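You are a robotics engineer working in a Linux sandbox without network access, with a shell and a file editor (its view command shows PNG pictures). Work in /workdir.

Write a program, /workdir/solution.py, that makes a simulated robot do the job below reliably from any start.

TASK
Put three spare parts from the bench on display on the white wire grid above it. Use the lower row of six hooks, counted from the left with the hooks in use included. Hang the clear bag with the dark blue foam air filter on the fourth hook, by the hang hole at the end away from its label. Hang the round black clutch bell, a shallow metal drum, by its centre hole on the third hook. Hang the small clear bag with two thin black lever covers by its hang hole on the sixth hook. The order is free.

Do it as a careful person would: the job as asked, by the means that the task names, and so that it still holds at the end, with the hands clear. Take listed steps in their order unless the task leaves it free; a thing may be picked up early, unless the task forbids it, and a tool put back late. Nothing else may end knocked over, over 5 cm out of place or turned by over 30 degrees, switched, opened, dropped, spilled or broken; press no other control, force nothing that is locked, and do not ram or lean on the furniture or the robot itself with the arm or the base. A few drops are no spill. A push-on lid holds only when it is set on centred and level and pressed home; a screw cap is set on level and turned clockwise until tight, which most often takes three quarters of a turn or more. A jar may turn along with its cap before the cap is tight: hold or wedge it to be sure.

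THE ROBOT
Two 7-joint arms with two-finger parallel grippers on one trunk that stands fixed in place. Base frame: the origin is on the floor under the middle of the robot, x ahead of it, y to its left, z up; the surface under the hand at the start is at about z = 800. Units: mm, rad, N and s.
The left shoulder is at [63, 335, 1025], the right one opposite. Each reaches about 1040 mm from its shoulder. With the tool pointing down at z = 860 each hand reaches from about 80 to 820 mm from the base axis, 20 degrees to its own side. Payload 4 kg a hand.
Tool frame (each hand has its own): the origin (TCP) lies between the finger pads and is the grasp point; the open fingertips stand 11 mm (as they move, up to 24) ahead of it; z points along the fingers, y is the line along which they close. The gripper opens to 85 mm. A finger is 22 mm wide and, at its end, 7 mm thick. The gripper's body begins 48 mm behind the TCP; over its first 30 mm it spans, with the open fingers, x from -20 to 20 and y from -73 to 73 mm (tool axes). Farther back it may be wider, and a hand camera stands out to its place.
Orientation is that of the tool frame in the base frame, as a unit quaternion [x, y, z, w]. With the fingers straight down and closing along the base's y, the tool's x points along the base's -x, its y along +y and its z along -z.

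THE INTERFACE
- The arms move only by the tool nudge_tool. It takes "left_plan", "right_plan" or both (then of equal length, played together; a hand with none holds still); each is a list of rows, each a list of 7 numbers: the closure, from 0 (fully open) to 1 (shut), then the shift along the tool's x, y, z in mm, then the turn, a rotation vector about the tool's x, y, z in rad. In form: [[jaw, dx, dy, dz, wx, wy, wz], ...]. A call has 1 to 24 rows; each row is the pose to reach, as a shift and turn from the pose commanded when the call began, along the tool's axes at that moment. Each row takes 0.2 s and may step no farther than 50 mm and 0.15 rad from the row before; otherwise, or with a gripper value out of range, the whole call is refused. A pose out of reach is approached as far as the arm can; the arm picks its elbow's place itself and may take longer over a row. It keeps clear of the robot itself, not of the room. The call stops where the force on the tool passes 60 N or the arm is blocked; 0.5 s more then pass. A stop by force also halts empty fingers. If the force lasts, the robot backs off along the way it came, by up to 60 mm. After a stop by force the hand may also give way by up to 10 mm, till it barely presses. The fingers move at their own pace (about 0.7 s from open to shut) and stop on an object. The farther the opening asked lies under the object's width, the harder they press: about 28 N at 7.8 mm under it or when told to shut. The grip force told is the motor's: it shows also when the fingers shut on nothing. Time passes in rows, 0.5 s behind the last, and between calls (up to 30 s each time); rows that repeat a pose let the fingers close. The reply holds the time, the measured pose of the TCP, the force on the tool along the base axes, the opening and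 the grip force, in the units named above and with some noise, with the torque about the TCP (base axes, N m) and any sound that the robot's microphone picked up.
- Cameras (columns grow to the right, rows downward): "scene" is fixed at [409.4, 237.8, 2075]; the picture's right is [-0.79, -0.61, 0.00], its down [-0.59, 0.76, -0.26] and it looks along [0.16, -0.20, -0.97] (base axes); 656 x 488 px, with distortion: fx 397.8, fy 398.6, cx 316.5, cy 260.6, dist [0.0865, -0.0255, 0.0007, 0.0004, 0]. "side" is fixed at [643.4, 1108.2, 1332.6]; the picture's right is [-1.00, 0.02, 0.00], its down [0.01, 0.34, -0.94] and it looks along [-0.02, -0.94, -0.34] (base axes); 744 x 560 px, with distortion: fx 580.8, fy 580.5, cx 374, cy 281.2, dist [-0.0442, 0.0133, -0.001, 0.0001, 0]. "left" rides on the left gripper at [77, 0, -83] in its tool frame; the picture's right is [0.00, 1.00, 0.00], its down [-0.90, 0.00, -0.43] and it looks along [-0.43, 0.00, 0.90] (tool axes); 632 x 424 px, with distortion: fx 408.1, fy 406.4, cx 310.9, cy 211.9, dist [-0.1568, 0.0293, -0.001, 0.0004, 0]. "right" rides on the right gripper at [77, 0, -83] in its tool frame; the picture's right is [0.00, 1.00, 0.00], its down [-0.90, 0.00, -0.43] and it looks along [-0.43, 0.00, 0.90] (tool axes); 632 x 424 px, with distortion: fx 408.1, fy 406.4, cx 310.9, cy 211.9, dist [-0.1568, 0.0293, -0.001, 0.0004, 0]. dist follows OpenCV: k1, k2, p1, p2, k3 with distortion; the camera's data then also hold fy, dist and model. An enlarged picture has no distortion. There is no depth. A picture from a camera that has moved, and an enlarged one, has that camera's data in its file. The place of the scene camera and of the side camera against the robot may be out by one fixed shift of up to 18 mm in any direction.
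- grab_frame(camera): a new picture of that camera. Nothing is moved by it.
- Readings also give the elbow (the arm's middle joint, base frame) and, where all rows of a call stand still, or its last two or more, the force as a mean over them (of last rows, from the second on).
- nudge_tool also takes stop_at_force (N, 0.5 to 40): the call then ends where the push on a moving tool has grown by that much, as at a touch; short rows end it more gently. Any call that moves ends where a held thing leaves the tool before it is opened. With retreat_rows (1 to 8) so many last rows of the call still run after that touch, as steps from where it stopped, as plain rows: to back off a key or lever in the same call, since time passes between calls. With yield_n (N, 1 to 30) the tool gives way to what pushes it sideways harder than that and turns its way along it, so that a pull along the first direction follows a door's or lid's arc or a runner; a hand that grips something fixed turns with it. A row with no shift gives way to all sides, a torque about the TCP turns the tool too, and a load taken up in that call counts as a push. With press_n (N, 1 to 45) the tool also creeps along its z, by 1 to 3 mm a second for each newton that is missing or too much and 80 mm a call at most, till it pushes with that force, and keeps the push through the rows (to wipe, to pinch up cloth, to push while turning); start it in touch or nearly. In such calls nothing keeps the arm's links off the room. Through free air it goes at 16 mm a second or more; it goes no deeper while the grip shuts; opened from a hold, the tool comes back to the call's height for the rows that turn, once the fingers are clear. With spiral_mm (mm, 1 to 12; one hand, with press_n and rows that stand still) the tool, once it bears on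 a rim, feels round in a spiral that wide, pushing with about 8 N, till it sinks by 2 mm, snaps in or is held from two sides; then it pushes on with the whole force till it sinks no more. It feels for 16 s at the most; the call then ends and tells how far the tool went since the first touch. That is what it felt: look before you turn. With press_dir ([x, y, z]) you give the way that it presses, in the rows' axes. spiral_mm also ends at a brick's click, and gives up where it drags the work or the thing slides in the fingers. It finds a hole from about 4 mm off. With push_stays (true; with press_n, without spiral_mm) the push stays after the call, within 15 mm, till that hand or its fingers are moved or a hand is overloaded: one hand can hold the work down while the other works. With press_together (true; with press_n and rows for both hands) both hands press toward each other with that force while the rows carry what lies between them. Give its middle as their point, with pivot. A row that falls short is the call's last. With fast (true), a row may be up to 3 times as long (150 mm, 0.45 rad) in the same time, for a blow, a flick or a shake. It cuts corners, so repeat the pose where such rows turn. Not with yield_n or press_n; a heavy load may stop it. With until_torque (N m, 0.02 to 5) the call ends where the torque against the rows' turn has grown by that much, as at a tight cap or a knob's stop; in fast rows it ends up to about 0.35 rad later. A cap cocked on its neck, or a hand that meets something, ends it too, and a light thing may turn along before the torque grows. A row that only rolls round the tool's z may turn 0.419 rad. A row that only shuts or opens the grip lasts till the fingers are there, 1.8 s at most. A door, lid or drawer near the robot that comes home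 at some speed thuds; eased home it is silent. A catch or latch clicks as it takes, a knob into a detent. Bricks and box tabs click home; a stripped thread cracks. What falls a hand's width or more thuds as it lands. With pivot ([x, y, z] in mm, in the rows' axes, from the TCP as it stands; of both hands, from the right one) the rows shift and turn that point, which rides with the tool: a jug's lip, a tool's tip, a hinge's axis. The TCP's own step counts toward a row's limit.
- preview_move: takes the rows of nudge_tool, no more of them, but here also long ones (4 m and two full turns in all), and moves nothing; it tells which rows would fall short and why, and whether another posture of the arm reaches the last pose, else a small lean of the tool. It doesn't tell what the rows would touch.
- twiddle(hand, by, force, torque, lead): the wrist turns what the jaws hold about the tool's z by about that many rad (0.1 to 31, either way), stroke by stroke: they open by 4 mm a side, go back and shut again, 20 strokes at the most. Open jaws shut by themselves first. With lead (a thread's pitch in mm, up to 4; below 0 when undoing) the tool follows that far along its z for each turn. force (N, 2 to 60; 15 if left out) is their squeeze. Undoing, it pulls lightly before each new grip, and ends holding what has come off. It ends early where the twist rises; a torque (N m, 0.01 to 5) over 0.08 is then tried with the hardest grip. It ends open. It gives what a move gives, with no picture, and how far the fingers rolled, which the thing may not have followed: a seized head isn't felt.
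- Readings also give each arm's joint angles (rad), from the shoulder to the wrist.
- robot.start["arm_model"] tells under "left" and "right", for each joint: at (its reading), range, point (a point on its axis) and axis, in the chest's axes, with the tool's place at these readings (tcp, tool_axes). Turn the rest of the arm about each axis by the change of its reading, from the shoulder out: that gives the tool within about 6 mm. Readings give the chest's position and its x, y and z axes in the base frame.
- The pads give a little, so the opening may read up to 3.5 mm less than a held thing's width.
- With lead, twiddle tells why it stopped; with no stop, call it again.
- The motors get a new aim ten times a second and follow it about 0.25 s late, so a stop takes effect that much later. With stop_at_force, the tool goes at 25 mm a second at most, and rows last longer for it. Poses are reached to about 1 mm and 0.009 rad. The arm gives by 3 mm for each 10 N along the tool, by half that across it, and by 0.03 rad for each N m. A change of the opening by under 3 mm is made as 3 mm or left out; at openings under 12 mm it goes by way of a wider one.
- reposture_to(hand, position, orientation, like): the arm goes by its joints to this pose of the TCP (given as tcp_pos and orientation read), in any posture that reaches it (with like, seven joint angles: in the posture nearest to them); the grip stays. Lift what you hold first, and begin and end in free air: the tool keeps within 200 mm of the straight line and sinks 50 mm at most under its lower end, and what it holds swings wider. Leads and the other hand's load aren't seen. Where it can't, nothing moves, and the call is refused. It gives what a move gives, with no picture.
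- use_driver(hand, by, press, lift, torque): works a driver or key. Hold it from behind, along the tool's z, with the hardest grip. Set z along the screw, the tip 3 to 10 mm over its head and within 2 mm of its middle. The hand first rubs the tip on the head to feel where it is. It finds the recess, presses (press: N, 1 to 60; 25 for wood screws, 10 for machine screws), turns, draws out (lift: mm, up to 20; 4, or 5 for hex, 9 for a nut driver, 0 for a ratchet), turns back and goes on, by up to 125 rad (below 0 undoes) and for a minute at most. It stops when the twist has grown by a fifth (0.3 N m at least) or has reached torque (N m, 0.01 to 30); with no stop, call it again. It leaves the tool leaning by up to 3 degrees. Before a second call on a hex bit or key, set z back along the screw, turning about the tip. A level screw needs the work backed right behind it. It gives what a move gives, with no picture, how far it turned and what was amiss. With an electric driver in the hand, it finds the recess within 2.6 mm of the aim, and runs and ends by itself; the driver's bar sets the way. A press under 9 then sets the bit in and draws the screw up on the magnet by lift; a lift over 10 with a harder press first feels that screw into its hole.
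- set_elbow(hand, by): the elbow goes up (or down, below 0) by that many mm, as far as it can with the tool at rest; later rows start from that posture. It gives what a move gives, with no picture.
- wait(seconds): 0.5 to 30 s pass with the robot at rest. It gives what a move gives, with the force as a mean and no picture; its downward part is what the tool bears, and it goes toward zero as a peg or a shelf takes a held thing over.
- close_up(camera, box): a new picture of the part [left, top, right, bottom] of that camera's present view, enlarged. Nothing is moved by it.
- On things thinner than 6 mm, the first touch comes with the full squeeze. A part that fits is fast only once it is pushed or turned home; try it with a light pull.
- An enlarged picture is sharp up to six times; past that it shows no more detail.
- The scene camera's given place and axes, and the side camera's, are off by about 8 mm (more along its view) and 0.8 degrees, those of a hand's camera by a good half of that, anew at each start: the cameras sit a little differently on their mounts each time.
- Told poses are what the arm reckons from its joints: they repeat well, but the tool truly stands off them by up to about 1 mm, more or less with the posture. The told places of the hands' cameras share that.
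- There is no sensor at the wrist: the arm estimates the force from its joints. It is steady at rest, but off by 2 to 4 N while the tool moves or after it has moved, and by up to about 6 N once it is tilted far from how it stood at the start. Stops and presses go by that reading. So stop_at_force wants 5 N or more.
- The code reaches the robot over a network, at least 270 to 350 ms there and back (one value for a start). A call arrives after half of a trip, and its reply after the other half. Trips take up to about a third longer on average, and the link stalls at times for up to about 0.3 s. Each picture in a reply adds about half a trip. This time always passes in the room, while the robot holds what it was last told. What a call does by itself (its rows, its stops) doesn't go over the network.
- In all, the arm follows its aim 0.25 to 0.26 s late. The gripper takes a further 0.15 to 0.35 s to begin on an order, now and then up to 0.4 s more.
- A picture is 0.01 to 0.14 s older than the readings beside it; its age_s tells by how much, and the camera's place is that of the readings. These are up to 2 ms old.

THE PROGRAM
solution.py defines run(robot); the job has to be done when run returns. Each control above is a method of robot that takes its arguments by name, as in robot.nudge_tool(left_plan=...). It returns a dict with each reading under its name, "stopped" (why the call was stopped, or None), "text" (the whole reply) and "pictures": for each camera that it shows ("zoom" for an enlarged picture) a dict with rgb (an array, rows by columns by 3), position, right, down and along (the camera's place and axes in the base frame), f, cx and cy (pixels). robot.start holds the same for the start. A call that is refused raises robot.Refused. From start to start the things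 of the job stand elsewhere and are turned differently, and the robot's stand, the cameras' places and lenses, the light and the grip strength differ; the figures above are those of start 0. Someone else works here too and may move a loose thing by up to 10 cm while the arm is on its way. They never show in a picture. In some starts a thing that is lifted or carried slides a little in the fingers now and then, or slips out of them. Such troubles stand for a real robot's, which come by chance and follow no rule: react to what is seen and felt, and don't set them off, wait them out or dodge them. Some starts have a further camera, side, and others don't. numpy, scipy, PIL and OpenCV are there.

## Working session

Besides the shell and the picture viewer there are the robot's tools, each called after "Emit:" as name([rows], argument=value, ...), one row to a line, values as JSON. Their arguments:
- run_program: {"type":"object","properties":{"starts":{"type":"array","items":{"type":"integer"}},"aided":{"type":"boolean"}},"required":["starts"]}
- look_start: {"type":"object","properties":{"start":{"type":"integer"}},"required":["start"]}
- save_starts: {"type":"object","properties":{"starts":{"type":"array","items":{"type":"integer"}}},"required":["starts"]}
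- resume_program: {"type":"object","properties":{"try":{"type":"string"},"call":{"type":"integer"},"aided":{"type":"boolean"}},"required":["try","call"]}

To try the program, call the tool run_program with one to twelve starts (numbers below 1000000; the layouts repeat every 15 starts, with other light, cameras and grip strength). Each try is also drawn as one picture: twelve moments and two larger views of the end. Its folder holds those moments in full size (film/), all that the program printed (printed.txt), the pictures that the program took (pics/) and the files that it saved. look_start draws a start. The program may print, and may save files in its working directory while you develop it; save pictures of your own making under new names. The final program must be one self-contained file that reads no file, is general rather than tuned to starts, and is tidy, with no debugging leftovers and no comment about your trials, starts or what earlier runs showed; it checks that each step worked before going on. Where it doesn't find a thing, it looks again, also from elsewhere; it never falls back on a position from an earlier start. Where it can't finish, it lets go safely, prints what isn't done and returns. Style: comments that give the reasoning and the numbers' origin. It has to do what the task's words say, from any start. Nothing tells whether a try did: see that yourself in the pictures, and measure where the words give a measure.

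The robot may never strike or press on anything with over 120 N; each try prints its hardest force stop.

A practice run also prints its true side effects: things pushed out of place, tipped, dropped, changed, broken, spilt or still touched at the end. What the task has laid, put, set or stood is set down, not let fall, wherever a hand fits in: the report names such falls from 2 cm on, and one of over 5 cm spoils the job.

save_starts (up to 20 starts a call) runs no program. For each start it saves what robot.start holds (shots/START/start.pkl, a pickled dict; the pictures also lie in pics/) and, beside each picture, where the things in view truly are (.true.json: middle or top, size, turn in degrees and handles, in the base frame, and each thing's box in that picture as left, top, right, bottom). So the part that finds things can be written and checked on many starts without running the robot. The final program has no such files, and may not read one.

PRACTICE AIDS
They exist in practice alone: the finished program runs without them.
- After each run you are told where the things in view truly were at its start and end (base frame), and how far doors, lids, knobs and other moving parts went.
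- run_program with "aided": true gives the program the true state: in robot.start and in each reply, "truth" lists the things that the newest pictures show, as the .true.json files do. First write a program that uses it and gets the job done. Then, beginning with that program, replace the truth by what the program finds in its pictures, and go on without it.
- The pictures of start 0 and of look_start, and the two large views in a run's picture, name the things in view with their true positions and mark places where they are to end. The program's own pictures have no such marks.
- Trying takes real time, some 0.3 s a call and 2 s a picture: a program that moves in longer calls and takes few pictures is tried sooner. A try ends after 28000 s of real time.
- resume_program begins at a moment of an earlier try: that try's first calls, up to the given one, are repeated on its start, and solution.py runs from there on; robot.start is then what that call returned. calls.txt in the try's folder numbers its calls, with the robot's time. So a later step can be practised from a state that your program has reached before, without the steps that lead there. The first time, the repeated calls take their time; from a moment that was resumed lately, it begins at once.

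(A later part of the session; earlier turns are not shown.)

```bash
cd /workdir; ls; ls src dev; wc -l src/*; cat src/10_head.py src/20_view.py src/30_shapes.py
```

```text
dev
pics
runs
shots
solution.py
src
start0
dev:
ba.py
cal006.pkl
dbg.py
drop.py
drops.py
evalshare.py
evalspot.py
exp1.py
exp2.py
exp3.py
exp4.py
exp5.py
fing.py
fk.py
hookshape.py
lg.sh
lib0.py
lib1.py
mk.sh
path.py
shape.py
shares.py
stats.py
sub.py
use.py
vis.py

src:
10_head.py
20_view.py
30_shapes.py
40_hooks.py
45_parts.py
50_arm.py
60_job.py
   73 src/10_head.py
  155 src/20_view.py
  176 src/30_shapes.py
   85 src/40_hooks.py
  206 src/45_parts.py
  145 src/50_arm.py
  392 src/60_job.py
 1232 total
"""Hang three spare parts from the bench on the lower hooks of the wire grid.

Everything is seen with the hand cameras. Each is first calibrated against its
own fingers. Parts and hooks are then found by fitting their known shapes to
the pictures, and a hole is led along the measured wire of its hook.

Units are mm and rad. A pose is a 4x4 matrix.
"""
import math

import cv2
import numpy as np
from scipy.ndimage import gaussian_filter1d, map_coordinates, maximum_filter
from scipy.optimize import least_squares
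from scipy.spatial.transform import Rotation

DEG = math.pi / 180
X, Y, Z = np.eye(3)
inv = np.linalg.inv


class Trouble(Exception):
    """A step did not work out."""


# ------------------------------------------------------------------ geometry

def pose(position=(0, 0, 0), axes=np.eye(3)):
    matrix = np.eye(4)
    matrix[:3, :3], matrix[:3, 3] = axes, position
    return matrix


def turn(rotvec):
    return Rotation.from_rotvec(rotvec).as_matrix()


def rotvec_of(matrix):
    return Rotation.from_matrix(matrix[:3, :3]).as_rotvec()


def twist(six):
    """The pose for a shift and a rotation vector."""
    return pose(six[:3], turn(six[3:]))


def place(matrix, points):
    return np.asarray(points, float) @ matrix[:3, :3].T + matrix[:3, 3]


def unit(vectors):
    vectors = np.asarray(vectors, float)
    return vectors / np.linalg.norm(vectors, axis=-1, keepdims=True)


def wrap(angle):
    return (angle + math.pi) % (2 * math.pi) - math.pi


def attitude(heading, pitch=0.0):
    """Tool axes: fingers down and the camera toward `heading`, then raised toward it by `pitch`."""
    return turn(Z * heading) @ turn(-Y * pitch) @ np.diag([1.0, -1.0, -1.0])


def heading_of(matrix):
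    return math.atan2(matrix[1, 0], matrix[0, 0])


def gap(a, b):
    """Distance and angle between two poses."""
    return np.linalg.norm(a[:3, 3] - b[:3, 3]), np.linalg.norm(rotvec_of(inv(a) @ b))


# ------------------------------------------------------------------ pictures

def told_pose(picture):
    axes = np.column_stack([picture[key] for key in ("right", "down", "along")])
    return pose(picture["position"], Rotation.from_matrix(axes).as_matrix())


class View:
    """A picture with its lens, the pose of its camera and that of the fingers in it."""

    def __init__(self, picture, camera, tool=np.eye(4), opening=85.0):
        self.picture, self.camera, self.tool, self.opening = picture, camera, tool, opening
        self.rgb = np.asarray(picture["rgb"], np.float32)
        self.grey = self.rgb.mean(axis=2)
        self.brightest = self.rgb.max(axis=2)
        self.focal = np.array([picture["f"], picture.get("fy", picture["f"])])
        self.middle = np.array([picture["cx"], picture["cy"]])
        self.dist = np.array(picture.get("dist", np.zeros(5)), float)
        self.size = np.array(self.grey.shape[::-1])

    @property
    def eye(self):
        return self.camera[:3, 3]

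    def scale_at(self, point):
        """Pixels to the mm."""
        return self.focal[0] / np.linalg.norm(point - self.eye)

    def project(self, points):
        local = (np.asarray(points, float) - self.eye) @ self.camera[:3, :3]
        depth = np.maximum(local[..., 2], 1e-3)
        # The lens formula folds back far outside the picture, hence the clip.
        x, y = (np.clip(local[..., k] / depth, -1.5, 1.5) for k in (0, 1))
        k1, k2, p1, p2, k3 = self.dist
        r2 = x * x + y * y
        gain = 1 + r2 * (k1 + r2 * (k2 + r2 * k3))
        bent = (x * gain + 2 * p1 * x * y + p2 * (r2 + 2 * x * x),
                y * gain + 2 * p2 * x * y + p1 * (r2 + 2 * y * y))
        return np.stack(bent, axis=-1) * self.focal + self.middle

    def inside(self, pixels, margin=3):
        return ((pixels >= margin) & (pixels <= self.size - 1 - margin)).all(axis=-1)

    def flatten(self, image, plane, xs, ys):
        """An image of this view laid onto a plane's x (rows) and y (columns), and where it is covered."""
        grid = np.stack(np.meshgrid(xs, ys, [0.0], indexing="ij"), axis=-1)[:, :, 0]
        pixels = self.project(place(plane, grid)).astype(np.float32)
        flat = cv2.remap(image, pixels, None, cv2.INTER_LINEAR, borderMode=cv2.BORDER_REPLICATE)
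        return flat, self.inside(pixels)


def sample(image, pixels):
    return map_coordinates(image, [pixels[..., 1], pixels[..., 0]], order=1, mode="nearest")


class Outline:
    """Points on the lines of a shape, each with the line's direction and its brighter side."""

    def __init__(self, points, along, bright):
        self.points, self.along, self.bright = (np.asarray(a, float) for a in (points, along, bright))

    @classmethod
    def line(cls, start, end, bright, count):
        return cls(np.linspace(start, end, count), [unit(np.subtract(end, start))] * count,
                   [bright] * count)

    @classmethod
    def join(cls, parts):
        return cls(*(np.vstack([getattr(part, key) for part in parts])
                     for key in ("points", "along", "bright")))

    def only(self, keep):
        return Outline(self.points[keep], self.along[keep], self.bright[keep])

    def mirrored(self):
        flip = np.array([1, -1, 1])
        return Outline.join([self, Outline(self.points * flip, self.along * flip, self.bright * flip)])

    def seen(self, view, where):
        """Pixels, with the directions along the line and across it, for the shape at `where`."""
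        pixels = view.project(place(where, self.points))
        along = unit(view.project(place(where, self.points + 0.1 * self.along)) - pixels + 1e-12)
        across = along[:, ::-1] * [1, -1]
        side = view.project(place(where, self.points + 0.1 * self.bright)) - pixels
        return pixels, along, across * np.where((side * across).sum(axis=1) < 0, -1, 1)[:, None]


def profiles(image, pixels, along, across, offsets, spread=1.5):
    """Brightness across a line at each of its points, averaged a little along it."""
    spots = (pixels[:, None, None] + offsets[None, :, None, None] * across[:, None, None]
             + np.linspace(-spread, spread, 4)[None, None, :, None] * along[:, None, None])
    return sample(image, spots).mean(axis=2)


def peaks(response, offsets):
    """Place of each row's greatest value, between the samples."""
    rows = np.arange(len(response))
    best = response[:, 1:-1].argmax(axis=1) + 1
    before, top, after = (response[rows, best + k] for k in (-1, 0, 1))
    shift = np.clip(0.5 * (before - after) / np.minimum(before - 2 * top + after, -1e-9), -1, 1)
    return offsets[best] + shift * (offsets[1] - offsets[0])


def find_steps(image, pixels, along, across, reach, either_way=False, fade=0.0):
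    """Offset of the sharpest step from dark to bright within `reach` pixels.

    A step at the end of that reach counts less by the share `fade`.
    """
    offsets = np.arange(-reach - 3, reach + 3.01, 0.25)
    slope = gaussian_filter1d(profiles(image, pixels, along, across, offsets), 3.5, axis=1, order=1)
    if either_way:
        slope = np.maximum(slope, -0.6 * slope)
    slope *= 1 - fade * np.abs(offsets) / reach
    return peaks(slope[:, 12:-12], offsets[12:-12])


# One open finger in the tool frame, measured in close pictures: the end and the far edge
# of its pad, its tip, the three borders of its light grey side and the back of its body.
FINGERS = Outline.join([
    Outline.line((-6, 42.5, 11), (6, 42.5, 11), -Y, 12),
    Outline.line((-10.75, 42.45, -22), (-10.75, 42.5, 4), -Y, 20),
    Outline.line((9.5, 43.5, 9.76), (9.5, 48.5, 9.76), X, 6),
    Outline.line((11, 49.1, -24), (11, 49.1, -2), -Y, 16),
    Outline.line((11, 44.0, -24), (11, 44.0, 6), Y, 16),
    Outline.line((11, 45, -26.35), (11, 48.5, -26.35), Z, 5),
    Outline.line((7.5, 55.5, -23), (7.5, 55.5, -15), Y, 8),
]).mirrored()


def calibrate(picture, told_mount):
    """The camera's true pose on the tool, from the open fingers; also the share of their edges met."""
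    view = View(picture, told_mount)
    pixels, _, across = FINGERS.seen(view, np.eye(4))
    shade = cv2.GaussianBlur(np.log(view.grey + 15), (0, 0), 1.2)
    # The camera sits within some 12 mm sideways and 24 mm along its view of the told place.
    shifts = np.stack(np.meshgrid(*[np.arange(-12, 12.1, 0.75)] * 2, np.arange(-24, 25, 2.0)), -1)
    shifts = shifts.reshape(-1, 3)
    spots = view.project(FINGERS.points[::2] - (shifts @ told_mount[:3, :3].T)[:, None])
    contrast = sample(shade, spots + 2.5 * across[::2]) - sample(shade, spots - 2.5 * across[::2])
    offset = np.r_[shifts[np.clip(contrast, -0.5, 0.5).mean(axis=1).argmax()], 0, 0, 0]
    for reach in (5, 3, 2):
        view.camera = told_mount @ twist(offset)
        pixels, along, across = FINGERS.seen(view, np.eye(4))
        found = pixels + across * find_steps(view.grey, pixels, along, across, reach)[:, None]

        def misfit(six):
            view.camera = told_mount @ twist(six)
            error = ((view.project(FINGERS.points) - found) * across).sum(axis=1)
            return np.r_[error / 0.25, six / [8, 8, 12, 0.01, 0.01, 0.01]]

        fit = least_squares(misfit, offset, loss="cauchy", x_scale=[1, 1, 1, 0.01, 0.01, 0.01])
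        offset = fit.x
    return told_mount @ twist(offset), np.mean(np.abs(fit.fun[:-6]) < 2.5)


# ------------------------------------------------------------------ fitting the parts

def silhouette(corners, eye, spacing=2.0):
    """The outline of a convex solid as it is seen from `eye`."""
    centre = corners.mean(axis=0)
    ahead = unit(centre - eye)
    right = unit(np.cross(ahead, np.eye(3)[np.abs(ahead).argmin()]))
    local = (corners - eye) @ np.column_stack([right, np.cross(ahead, right), ahead])
    flat = (1000 * local[:, :2] / local[:, 2:]).astype(np.float32)
    ring = corners[cv2.convexHull(flat, returnPoints=False).ravel()]
    sides = np.roll(ring, -1, axis=0) - ring
    lengths = np.linalg.norm(sides, axis=1)
    ends = np.cumsum(lengths)
    marks = np.arange(spacing / 2, ends[-1], spacing)
    k = np.searchsorted(ends, marks)
    along = sides[k] / lengths[k, None]
    points = ring[k] + along * (marks - ends[k] + lengths[k])[:, None]
    outward = unit(np.cross(along, points - eye))
    return Outline(points, along, outward * np.sign(((points - centre) * outward).sum(axis=1))[:, None])


def joint_outline(solids, eye, spacing=2.0):
    """The outline of several convex solids, without the lines where they overlap."""
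    outlines, kept = [silhouette(solid, eye, spacing) for solid in solids], []
    for outline in outlines:
        hidden = np.zeros(len(outline.points), bool)
        for other in outlines:
            if other is not outline:
                beyond = ((outline.points[:, None] - other.points) * other.bright).sum(axis=2)
                hidden |= (beyond < -0.03).all(axis=1)
        kept.append(outline.only(~hidden))
    return Outline.join(kept)


def circle(count):
    angles = np.linspace(0, 2 * math.pi, count, endpoint=False)
    return np.cos(angles), np.sin(angles)


def ball(centre, radius, count=600):
    """Points spread evenly over a sphere, along a golden-angle spiral."""
    k = np.arange(count) + 0.5
    z = 1 - 2 * k / count
    around = np.sqrt(1 - z * z)
    return centre + radius * np.column_stack([around * np.cos(2.399963 * k), around * np.sin(2.399963 * k), z])


def rounded_box(middle, half_sizes, radius):
    corner = ball(0, radius)
    return middle + corner + np.sign(corner) * (np.array(half_sizes) - radius)


def rod(y, sections):
    """A solid of revolution along x, from (x, radius) pairs."""
    cos, sin = circle(48)
    return np.vstack([np.column_stack([np.full(48, x), y + r * cos, r * sin]) for x, r in sections])


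def behind_fingers(view, points):
    """Which points the fingers may hide: each is taken as a box a little larger than it is."""
    to_tool = inv(view.tool)
    eye, points = place(to_tool, view.eye), place(to_tool, points)
    # The fingers lie within 150 mm of the camera.
    rays = unit(points - eye) * np.minimum(np.linalg.norm(points - eye, axis=1), 150)[:, None]
    path = eye + np.linspace(0.3, 0.99, 60)[:, None, None] * rays
    out = np.abs(path[..., 1]) - view.opening / 2
    tip = fingertip(view.opening)
    pad = (np.abs(path[..., 0]) < 12.5) & (out > -1.0) & (out < 15) & (path[..., 2] < tip + 1)
    link = (np.abs(path[..., 0]) < 21) & (out > -1.0) & (path[..., 2] < tip - 33)
    return (pad | link).any(axis=0)


def fingertip(opening):
    """How far the tips stand ahead of the TCP: they swing forward from 11 to 24 mm as they shut."""
    return 24 - 13 * (opening / 85) ** 2.5


class Shape:
    """Something of known form that is darker than what lies round it."""

    solids = []
    tolerance = 0.8         # how far its true outline may lie from the model's
    either_way = False      # whether its borders may be the brighter side, too

    def outline(self, eye):
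        return joint_outline(self.solids, eye)

    def sharp(self, view):
        """The image for fitting. Plain brightness leaves a blurred edge in its place."""
        return view.brightest

    def shade(self, view, blur):
        """The image for searching. The logarithm evens out shadows and exposure."""
        return cv2.GaussianBlur(np.log(np.maximum(self.sharp(view), 0) + 25), (0, 0), blur)

    def visible(self, view, where):
        outline = self.outline(place(inv(where), view.eye))
        points = place(where, outline.points)
        return outline.only(view.inside(view.project(points), 6) & ~behind_fingers(view, points))

    def best_shift(self, views, where, shifts, depth):
        """Of the given twists of `where`, the one with most contrast `depth` mm either side of the outline."""
        # Among equals the smallest twist wins.
        score, turns = -1e-4 * np.linalg.norm(shifts * [1, 1, 1, 50, 50, 50], axis=1), turn(shifts[:, 3:])
        for view in views:
            outline = self.visible(view, where)
            outline = outline.only(slice(None, None, 1 + len(outline.points) // 70))
            shade = self.shade(view, max(0.4 * depth * view.scale_at(where[:3, 3]), 0.7))
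            outer, inner = (
                sample(shade, view.project(place(where, np.einsum(
                    "kij,nj->kni", turns, outline.points + side * outline.bright) + shifts[:, None, :3])))
                for side in (depth, -depth))
            score += capped(outer - inner).sum(axis=1) / max(len(outline.points), 1)
        return where @ twist(shifts[score.argmax()])

    def fit(self, views, guess, spread, reaches=(8, 5, 3, 2)):
        """Pull the outline onto the edges in the views, looking `reaches` pixels far in turn.

        `spread` tells how far each of the six degrees of freedom may be from the guess.
        Returns the pose and how well it matches.
        """
        spread, offset = np.asarray(spread, float), np.zeros(6)
        for reach in reaches:
            where, matches = guess @ twist(offset), []
            for view in views:
                outline = self.visible(view, where)
                if len(outline.points) < 20:
                    return guess, 0.0
                pixels, along, across = outline.seen(view, where)
                steps = find_steps(self.sharp(view), pixels, along, across, reach, self.either_way)
                matches.append((view, outline.points, pixels + across * steps[:, None], across))

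            def misfit(six):
                moved = guess @ twist(six)
                return np.concatenate([((view.project(place(moved, points)) - found) * across).sum(axis=1)
                                       for view, points, found, across in matches])

            def cost(six):
                # Cauchy's loss for the edges, since creases and glints in the film give false ones.
                error = misfit(six) / (0.25 * reach)
                return np.r_[np.sign(error) * np.sqrt(np.log1p(error ** 2)), six / spread]

            offset = least_squares(cost, offset, x_scale=[1, 1, 1, 0.01, 0.01, 0.01], max_nfev=25).x
        where = guess @ twist(offset)
        return where, np.mean([self.match(view, where) for view in views])

    def match(self, view, where):
        """The share of the outline that lies on an edge with the darker side inward.

        Ends count as much as sides, since the long sides still fit where a bag has moved lengthwise.
        """
        outline = self.visible(view, where)
        if len(outline.points) < 20:
            return 0.0
        pixels, along, across = outline.seen(view, where)
        near = max(1.2, self.tolerance * view.scale_at(where[:3, 3]))
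        # Far steps fade, or a grid wire just behind the outline would take its place.
        steps = find_steps(self.sharp(view), pixels, along, across, round(3 * near), self.either_way, 0.6)
        shade, aside = self.shade(view, 0.6 * near), 2 * near * across
        met = (np.abs(steps) < near) & (sample(shade, pixels + aside) - sample(shade, pixels - aside) > 0.1)
        sides = np.rint(np.arctan2(outline.bright[:, 1], outline.bright[:, 0]) / (90 * DEG)) % 4
        return np.mean([met[sides == k].mean() for k in range(4) if (sides == k).sum() >= 5])


def capped(contrast):
    """With a cap, a whole faint outline counts for more than half of a strong one."""
    return np.clip(contrast, -0.3, 0.4)


def twists(**ranges):
    """All combinations of x, y, z, rx, ry and rz, each given as (lowest, highest, step)."""
    limits = [ranges.get(name, (0, 0, 1)) for name in ("x", "y", "z", "rx", "ry", "rz")]
    axes = [np.arange(low, high + step / 2, step) for low, high, step in limits]
    return np.stack(np.meshgrid(*axes, indexing="ij"), axis=-1).reshape(-1, 6).astype(float)
```

```bash
cd /workdir; cat src/40_hooks.py src/45_parts.py
```

```text
# ------------------------------------------------------------------ the hooks

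# A hook as measured in close pictures. Its frame lies in the bend, with x along the level
# wire toward the wall. The stub rises to a small ball at TIP.
WIRE_RADIUS, WIRE_LENGTH = 1.7, 100.0
TIP = np.array([-9.55, 0.0, 9.2])
WIRE = np.vstack([np.linspace(TIP, 0 * X, 28), np.linspace(0 * X, WIRE_LENGTH * X, 201)])
# The six hooks of a row sit on every third 50 mm mesh of the grid.
HOOK_PITCH, HOOKS_IN_ROW = 150.0, 6


def creaminess(view, blur):
    """The hooks are as bright as the wall and the grid, but a little more yellow."""
    red, green, blue = cv2.split(cv2.GaussianBlur(view.rgb, (0, 0), blur) + 1)
    return np.log((red + green) / (2 * blue))


class Hook(Shape):
    solids = [np.vstack([ball(0, WIRE_RADIUS), ball(WIRE_LENGTH * X, WIRE_RADIUS)]),
              np.vstack([ball(0, WIRE_RADIUS), ball(TIP, WIRE_RADIUS)]), ball(TIP, 1.85)]
    # Its borders are mostly darker than the wall, but brighter than the shadows on it.
    either_way, tolerance = True, 0.5

    def outline(self, eye):
        """Only the front, so that the stub has its weight against the wire."""
        outline = joint_outline(self.solids, eye, spacing=0.7)
        return outline.only(outline.points[:, 0] < 25)

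    def shade(self, view, blur):
        # The step in creaminess is about 0.04; this brings it to the size of the parts' contrast.
        return -10 * creaminess(view, blur)


def wire_evidence(views, xs, ys, zs):
    """For each height, depth and side, how much a level wire seems to begin there."""
    total, seen = np.zeros((2, len(zs), len(xs), len(ys)), np.float32)
    wire = np.arange(xs[0], xs[-1] + WIRE_LENGTH, xs[1] - xs[0])
    length, aside = len(wire) - len(xs), round(5 / (ys[1] - ys[0]))
    for view in views:
        cream = creaminess(view, 1.0)
        for k, z in enumerate(zs):
            flat, inside = view.flatten(cream, pose(z * Z), wire, ys)
            # A wire is creamier than what lies 5 mm to either side. The cap keeps print from winning.
            ridge = flat - np.maximum(np.roll(flat, aside, axis=1), np.roll(flat, -aside, axis=1))
            sums = np.cumsum(np.clip(ridge, -0.01, 0.025), axis=0)
            whole = inside[:-length] & inside[length:]
            total[k] += whole * (sums[length:] - sums[:-length]) / length
            seen[k] += whole
    return total / np.maximum(seen, 3)


def goods_under(views, bend):
    """Whether something coloured or dark hangs in front of the white wall under this place."""
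    plane = pose(bend + WIRE_LENGTH * 0.7 * X, turn(-Y * 90 * DEG))
    shares = []
    for view in sorted(views, key=lambda view: abs(view.eye[1] - bend[1]))[:3]:
        colour = np.log(cv2.GaussianBlur(view.rgb, (0, 0), 1.5) + 10)
        wall = np.median(colour[:view.size[1] // 2], axis=(0, 1))
        flat, inside = view.flatten(colour - wall, plane, np.arange(-70, -15, 2), np.arange(-25, 26, 2))
        # Shadows on the wall darken it by up to 0.5 and tint it by up to 0.1.
        tinted = np.ptp(flat, axis=2) > 0.13
        shares.append(np.mean(inside & (tinted | (flat.mean(axis=2) < -0.8))))
    return np.median(shares) > 0.35


def find_row(views, free):
    """Rough places of the lower row's bends, from the left, or None if the count does not come out.

    The wires give the line and the phase of the row. Along it, a hook counts where its wire
    shows or where goods hang, which may hide the wire. The hooks numbered `free` must be bare.
    """
    xs, ys, zs = np.arange(820, 1100, 8.0), np.arange(-675, 825, 1.5), np.arange(1000, 1280, 2.0)
    evidence = maximum_filter(wire_evidence(views, xs, ys, zs), size=(3, 1, 3))
    teeth = evidence.reshape(len(zs), len(xs), -1, round(HOOK_PITCH / (ys[1] - ys[0])))
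    k, i, phase = np.unravel_index(np.maximum(teeth, 0).sum(axis=2).argmax(), teeth[:, :, 0].shape)
    bends = [np.array([xs[i], y, zs[k]]) for y in ys[phase::teeth.shape[3]][::-1]]
    # A bare wire scores 0.007 to 0.018; wall, grid and shadows stay under 0.002.
    wires = teeth[k, i, ::-1, phase] > 0.0035
    goods = np.array([goods_under(views, bend) for bend in bends])
    rows = [bends[first:first + HOOKS_IN_ROW] for first in range(len(bends) - HOOKS_IN_ROW + 1)
            if (wires | goods)[first:first + HOOKS_IN_ROW].all()
            and all((wires & ~goods)[first + number - 1] for number in free)]
    return rows[0] if len(rows) == 1 else None


# ------------------------------------------------------------------ the parts

BENCH = 800.0
# From close by an outline matches to over 0.8 in its place, and to under 0.7 out of it.
# Where it is partly hidden or in shadow, less may have to do.
SURE, LIKELY = 0.73, 0.58


def corners(half_length, half_width):
    return np.array([[x, y, 0] for x in (-half_length, half_length) for y in (-half_width, half_width)])


def best_of(results):
    """Of poses, each with how well it matches, the best."""
    return max(results, key=lambda result: result[1], default=(None, 0.0))


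class Part(Shape):
    """A part's frame lies in its middle, z up as it lies on the bench, x toward a bag's hang hole.

    All sizes were measured in close pictures. The bags keep their shape and their holes
    hardly show, so a bag's pose is read from the dark goods in it.
    """

    name, hook, side = "", 0, ""
    rest = 8.0              # height of the frame above the bench
    rim = 0.0               # height of the outline in the frame
    hole = np.zeros(3)      # middle of the hole
    bore = 1.0              # half its length
    play = 2.0              # half its width, less the wire's radius
    floor = 1.2             # height of what the fingertips come down on
    spare = -0.5            # what the tips keep from it once they are shut
    extent = np.zeros(3)    # corners of all that is looked at
    core = (0.0, 0.0)       # x and y of a corner well inside the dark area
    grasp = 0.0             # x of the grasp
    width = 0.0             # what the opening reads on it
    gape = 85.0             # opening on the way down
    # The pitch at which it meets its hook. A bag's grip is only 7 mm deep, and the nearer upright
    # it is, the less of that a slide uses up. At 80 degrees the stub still has 1 mm of play.
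    meet = 80 * DEG
    detour = 0.0            # how far to the left of its hook it is raised
    is_round = False

    def __init__(self):
        self.home = None        # a clear place where it has lain flat
        self.last_near = None   # where the hand was after its last attempt on it

    def rightness(self, view, where):
        """What speaks for this way round, apart from the outline."""
        return 0.0

    def colour_fits(self, red, green, blue):
        """Black. Each colour is given as a share of the bench's, which takes out the light's cast."""
        return (red < 0.65) & (green > 0.85 * red) & (green < 1.45 * red)

    def candidates(self, view):
        """The poses on the bench at which the picture has the part's colour and most of its outline."""
        step, depth, margin, height = 2.5, 3.5, 36, BENCH + self.rest
        span = 1.1 * (view.eye[2] - BENCH) + margin * step
        middle = view.eye + view.camera[:3, 2] * (view.eye[2] - BENCH) / -view.camera[2, 2]
        xs, ys = (np.arange(middle[k] - span, middle[k] + span, step) for k in (0, 1))
        shade = self.shade(view, max(1.5 * view.scale_at(middle), 0.7))
        flat, inside = view.flatten(shade, pose((height + self.rim) * Z), xs, ys)
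        outline = self.outline(3000 * Z)
        outline = outline.only(np.linspace(0, len(outline.points) - 1, 44).astype(int))
        rows, columns = np.array(flat.shape) - 2 * margin
        headings = np.arange(0, 1 if self.is_round else 180, 4) * DEG
        scores = np.zeros((len(headings), rows, columns), np.float32)
        for score, heading in zip(scores, headings):
            outer, inner = (np.rint((outline.points + side * outline.bright) @ turn(Z * heading).T / step)
                            .astype(int)[:, :2] + margin for side in (depth, -depth))
            for (a, b), (c, d) in zip(outer, inner):
                score += capped(flat[a:a + rows, b:b + columns] - flat[c:c + rows, d:d + columns])
        best = scores.max(axis=0) * inside[margin:-margin, margin:-margin] / len(outline.points)
        best, found = cv2.GaussianBlur(best, (0, 0), 0.7), []
        # A whole outline scores 0.4 on the wood, a leaning one in the tray about half of that.
        while len(found) < 3 and best.max() > 0.15:
            i, j = np.unravel_index(best.argmax(), best.shape)
            where = pose([xs[i + margin], ys[j + margin], height], turn(Z * headings[scores[:, i, j].argmax()]))
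            if self.has_colour(view, where):
                found.append(where)
            cv2.circle(best, (int(j), int(i)), 8, 0, -1)
        return found

    def in_view(self, view, where):
        """Whether most of the outline is in the picture and clear of the fingers."""
        whole = self.outline(place(inv(where), view.eye))
        return len(self.visible(view, where).points) > 0.7 * len(whole.points)

    def has_colour(self, view, where):
        """Whether six patches of it have the right colour, save one that may glint."""
        patch = twists(x=(-3, 3, 1.5), y=(-3, 3, 1.5))[:, :3]
        centres = np.array([[[x * self.core[0], y * self.core[1], 0]] for x in (-1, 0, 1) for y in (-1, 1)])
        pixels = view.project(place(where, centres + patch))
        red, _, blue = channels = cv2.split(view.rgb + 3)
        # The wood has about 1.8 times as much red as blue.
        wood = np.abs(np.log(red / blue / 1.8)) < 0.45
        wood |= ~wood.any()
        colours = [np.median(sample(channel, pixels), axis=1) / np.percentile(channel[wood], 70)
                   for channel in channels]
        return self.colour_fits(*colours).sum() >= 5

    def fit_lying(self, view, guess, give=1):
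        """The pose near the guess, the right way round, and the share of the outline met."""
        results, spread = [], [3, 3, 3 * give, 0.02 * give, 0.02 * give, 0.05]
        for half_turn in (0,) if self.is_round else (0, math.pi):
            where = guess @ pose(axes=turn(Z * half_turn))
            shifts = twists(x=(-6, 6, 1.5), y=(-4.5, 4.5, 1.5), rz=(-3 * DEG, 3 * DEG, 1.5 * DEG))
            where = self.best_shift([view], where, shifts, depth=2.0)
            where, share = self.fit([view], where, spread, (6, 4, 3, 2))
            results.append((share + self.rightness(view, where), share, where))
        _, share, where = max(results, key=lambda result: result[0])
        return where, share

    def fit_fallen(self, view, guess):
        """The same for a part that may have come to lean on other things, which are up to 50 mm high."""
        result = self.fit_lying(view, guess)
        if result[1] > 0.85:
            return result
        tilts = twists(x=(-9, 9, 3), y=(-6, 6, 2), rx=(-24 * DEG, 24 * DEG, 12 * DEG),
                       ry=(-36 * DEG, 36 * DEG, 12 * DEG), rz=(-6 * DEG, 6 * DEG, 6 * DEG))
        # Raised along the line of sight, it keeps its place in the picture.
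        sight = view.eye - guess[:3, 3]
        guesses = [self.best_shift([view], pose(sight * rise / sight[2]) @ guess, tilts, 2.0) for rise in (8, 20, 32)]
        where, share = best_of([self.fit_lying(view, where, give=5) for where in guesses])
        # Free to lean, an outline fits other things better too, by about 0.1.
        return best_of([result, (where, share - 0.1)])

    def fit_held(self, view, guess):
        """The pose near the guess for a part that may have slid between the pads and pivoted on them."""
        results = []
        wide = twists(x=(-24, 8, 2), z=(-12, 8, 2), ry=(-16 * DEG, 16 * DEG, 4 * DEG))
        fine = twists(x=(-3, 3, 0.75), z=(-5, 5, 1), ry=(-6 * DEG, 6 * DEG, 2 * DEG))
        for where in (guess, self.best_shift([view], guess, wide, 1.5)):
            where = self.best_shift([view], where, fine, 0.6)
            results.append(self.fit([view], where, [3, 1, 3, 0.02, 0.08, 0.03], (4, 3, 2)))
        return best_of(results)


class Filter(Part):
    name, hook, side = "the bag with the air filter", 4, "left"
    solids = [rounded_box([2, 0, 0], [65.9, 39.95, 7.55], 6.7)]
    rest, hole, extent, core = 8.4, np.array([98.5, 0, 0]), corners(100, 45), (45, 20)
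    # As near the middle as leaves the hole, and with it the hook, in the camera's view.
    grasp, width = 28.0, 80.0

    def sharp(self, view):
        """The foam has about 50 more red and blue than green, even under the film's white glare."""
        red, green, blue = cv2.split(view.rgb)
        return red / 3 + 1.3 * (50 - (red + blue - 2 * green))

    def rightness(self, view, where):
        """The label, which is mostly white, lies beyond the foam at the end away from the hole."""
        # White is both bright and without colour: the label has 0.7 more of this than the wood.
        white = np.log((view.rgb.min(axis=2) + 10) ** 2 / (view.rgb.max(axis=2) + 10))
        ends = [view.flatten(white, where, sign * np.arange(76, 97), np.arange(-38, 39)) for sign in (-1, 1)]
        # An end that is out of the picture counts as midway between label and clear film.
        label, hole = (np.median(flat[inside]) if inside.mean() > 0.3 else np.median(white) + 0.4
                       for flat, inside in ends)
        return 2 * (label - hole)

    def colour_fits(self, red, green, blue):
        """Dark blue: green is up to 1.3 times red in the foam, and over 1.6 in the ink pad and the tray."""
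        return (blue > 1.45 * green) & (green < 1.47 * red)


class Covers(Part):
    name, hook, side = "the bag of lever covers", 6, "right"
    # The covers taper away from the hole, which tells the way round.
    solids = [rod(y, [(47.5, 8.0), (-42, 6.85), (-44.3, 6.05), (-46.6, 3.7)]) for y in (-12, 12)]
    hole, extent, core = np.array([60.6, 0, 0]), corners(55, 25), (28, 12)
    width, gape = 40.0, 52.0
    # Right under the way to its hook lies the cloth's loose hanger. The cloth itself is a safer ground.
    detour = 100.0


class Bell(Part):
    name, hook, side = "the clutch bell", 3, "left"
    rest, rim, extent, core = 12.0, 12.0, corners(45, 45), (22, 18)
    # It is held by its hub, with both fingers in the drum: the bore then lies free between them.
    hole, bore, play, floor = np.array([0, 0, -3.0]), 9.0, 4.5, -9.0
    # The hub sits 4 mm off the pads' middle, on the side that will be up, which leaves room to slide.
    grasp, width, gape, spare = -4.0, 21.3, 42.0, 1.0
    # The long bore must lean about halfway between the stub (44 degrees) and the level wire.
    meet = 65 * DEG
    is_round = True

    def outline(self, eye):
        """The inner border of the rim, where the black inside meets the brighter edge."""
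        cos, sin = circle(120)
        outward = np.column_stack([cos, sin, 0 * cos])
        return Outline(42.17 * outward + self.rim * Z, np.cross(Z, outward), outward)

    def fit_held(self, view, guess):
        return Part.fit_held(BellBeforeWall(), view, guess)


class BellBeforeWall(Bell):
    def sharp(self, view):
        """Bright tones are pressed together, or the rim's outer border, 1.3 mm off, would win."""
        return view.brightest / (view.brightest + 15)

    def shade(self, view, blur):
        return cv2.GaussianBlur(self.sharp(view), (0, 0), blur)
```

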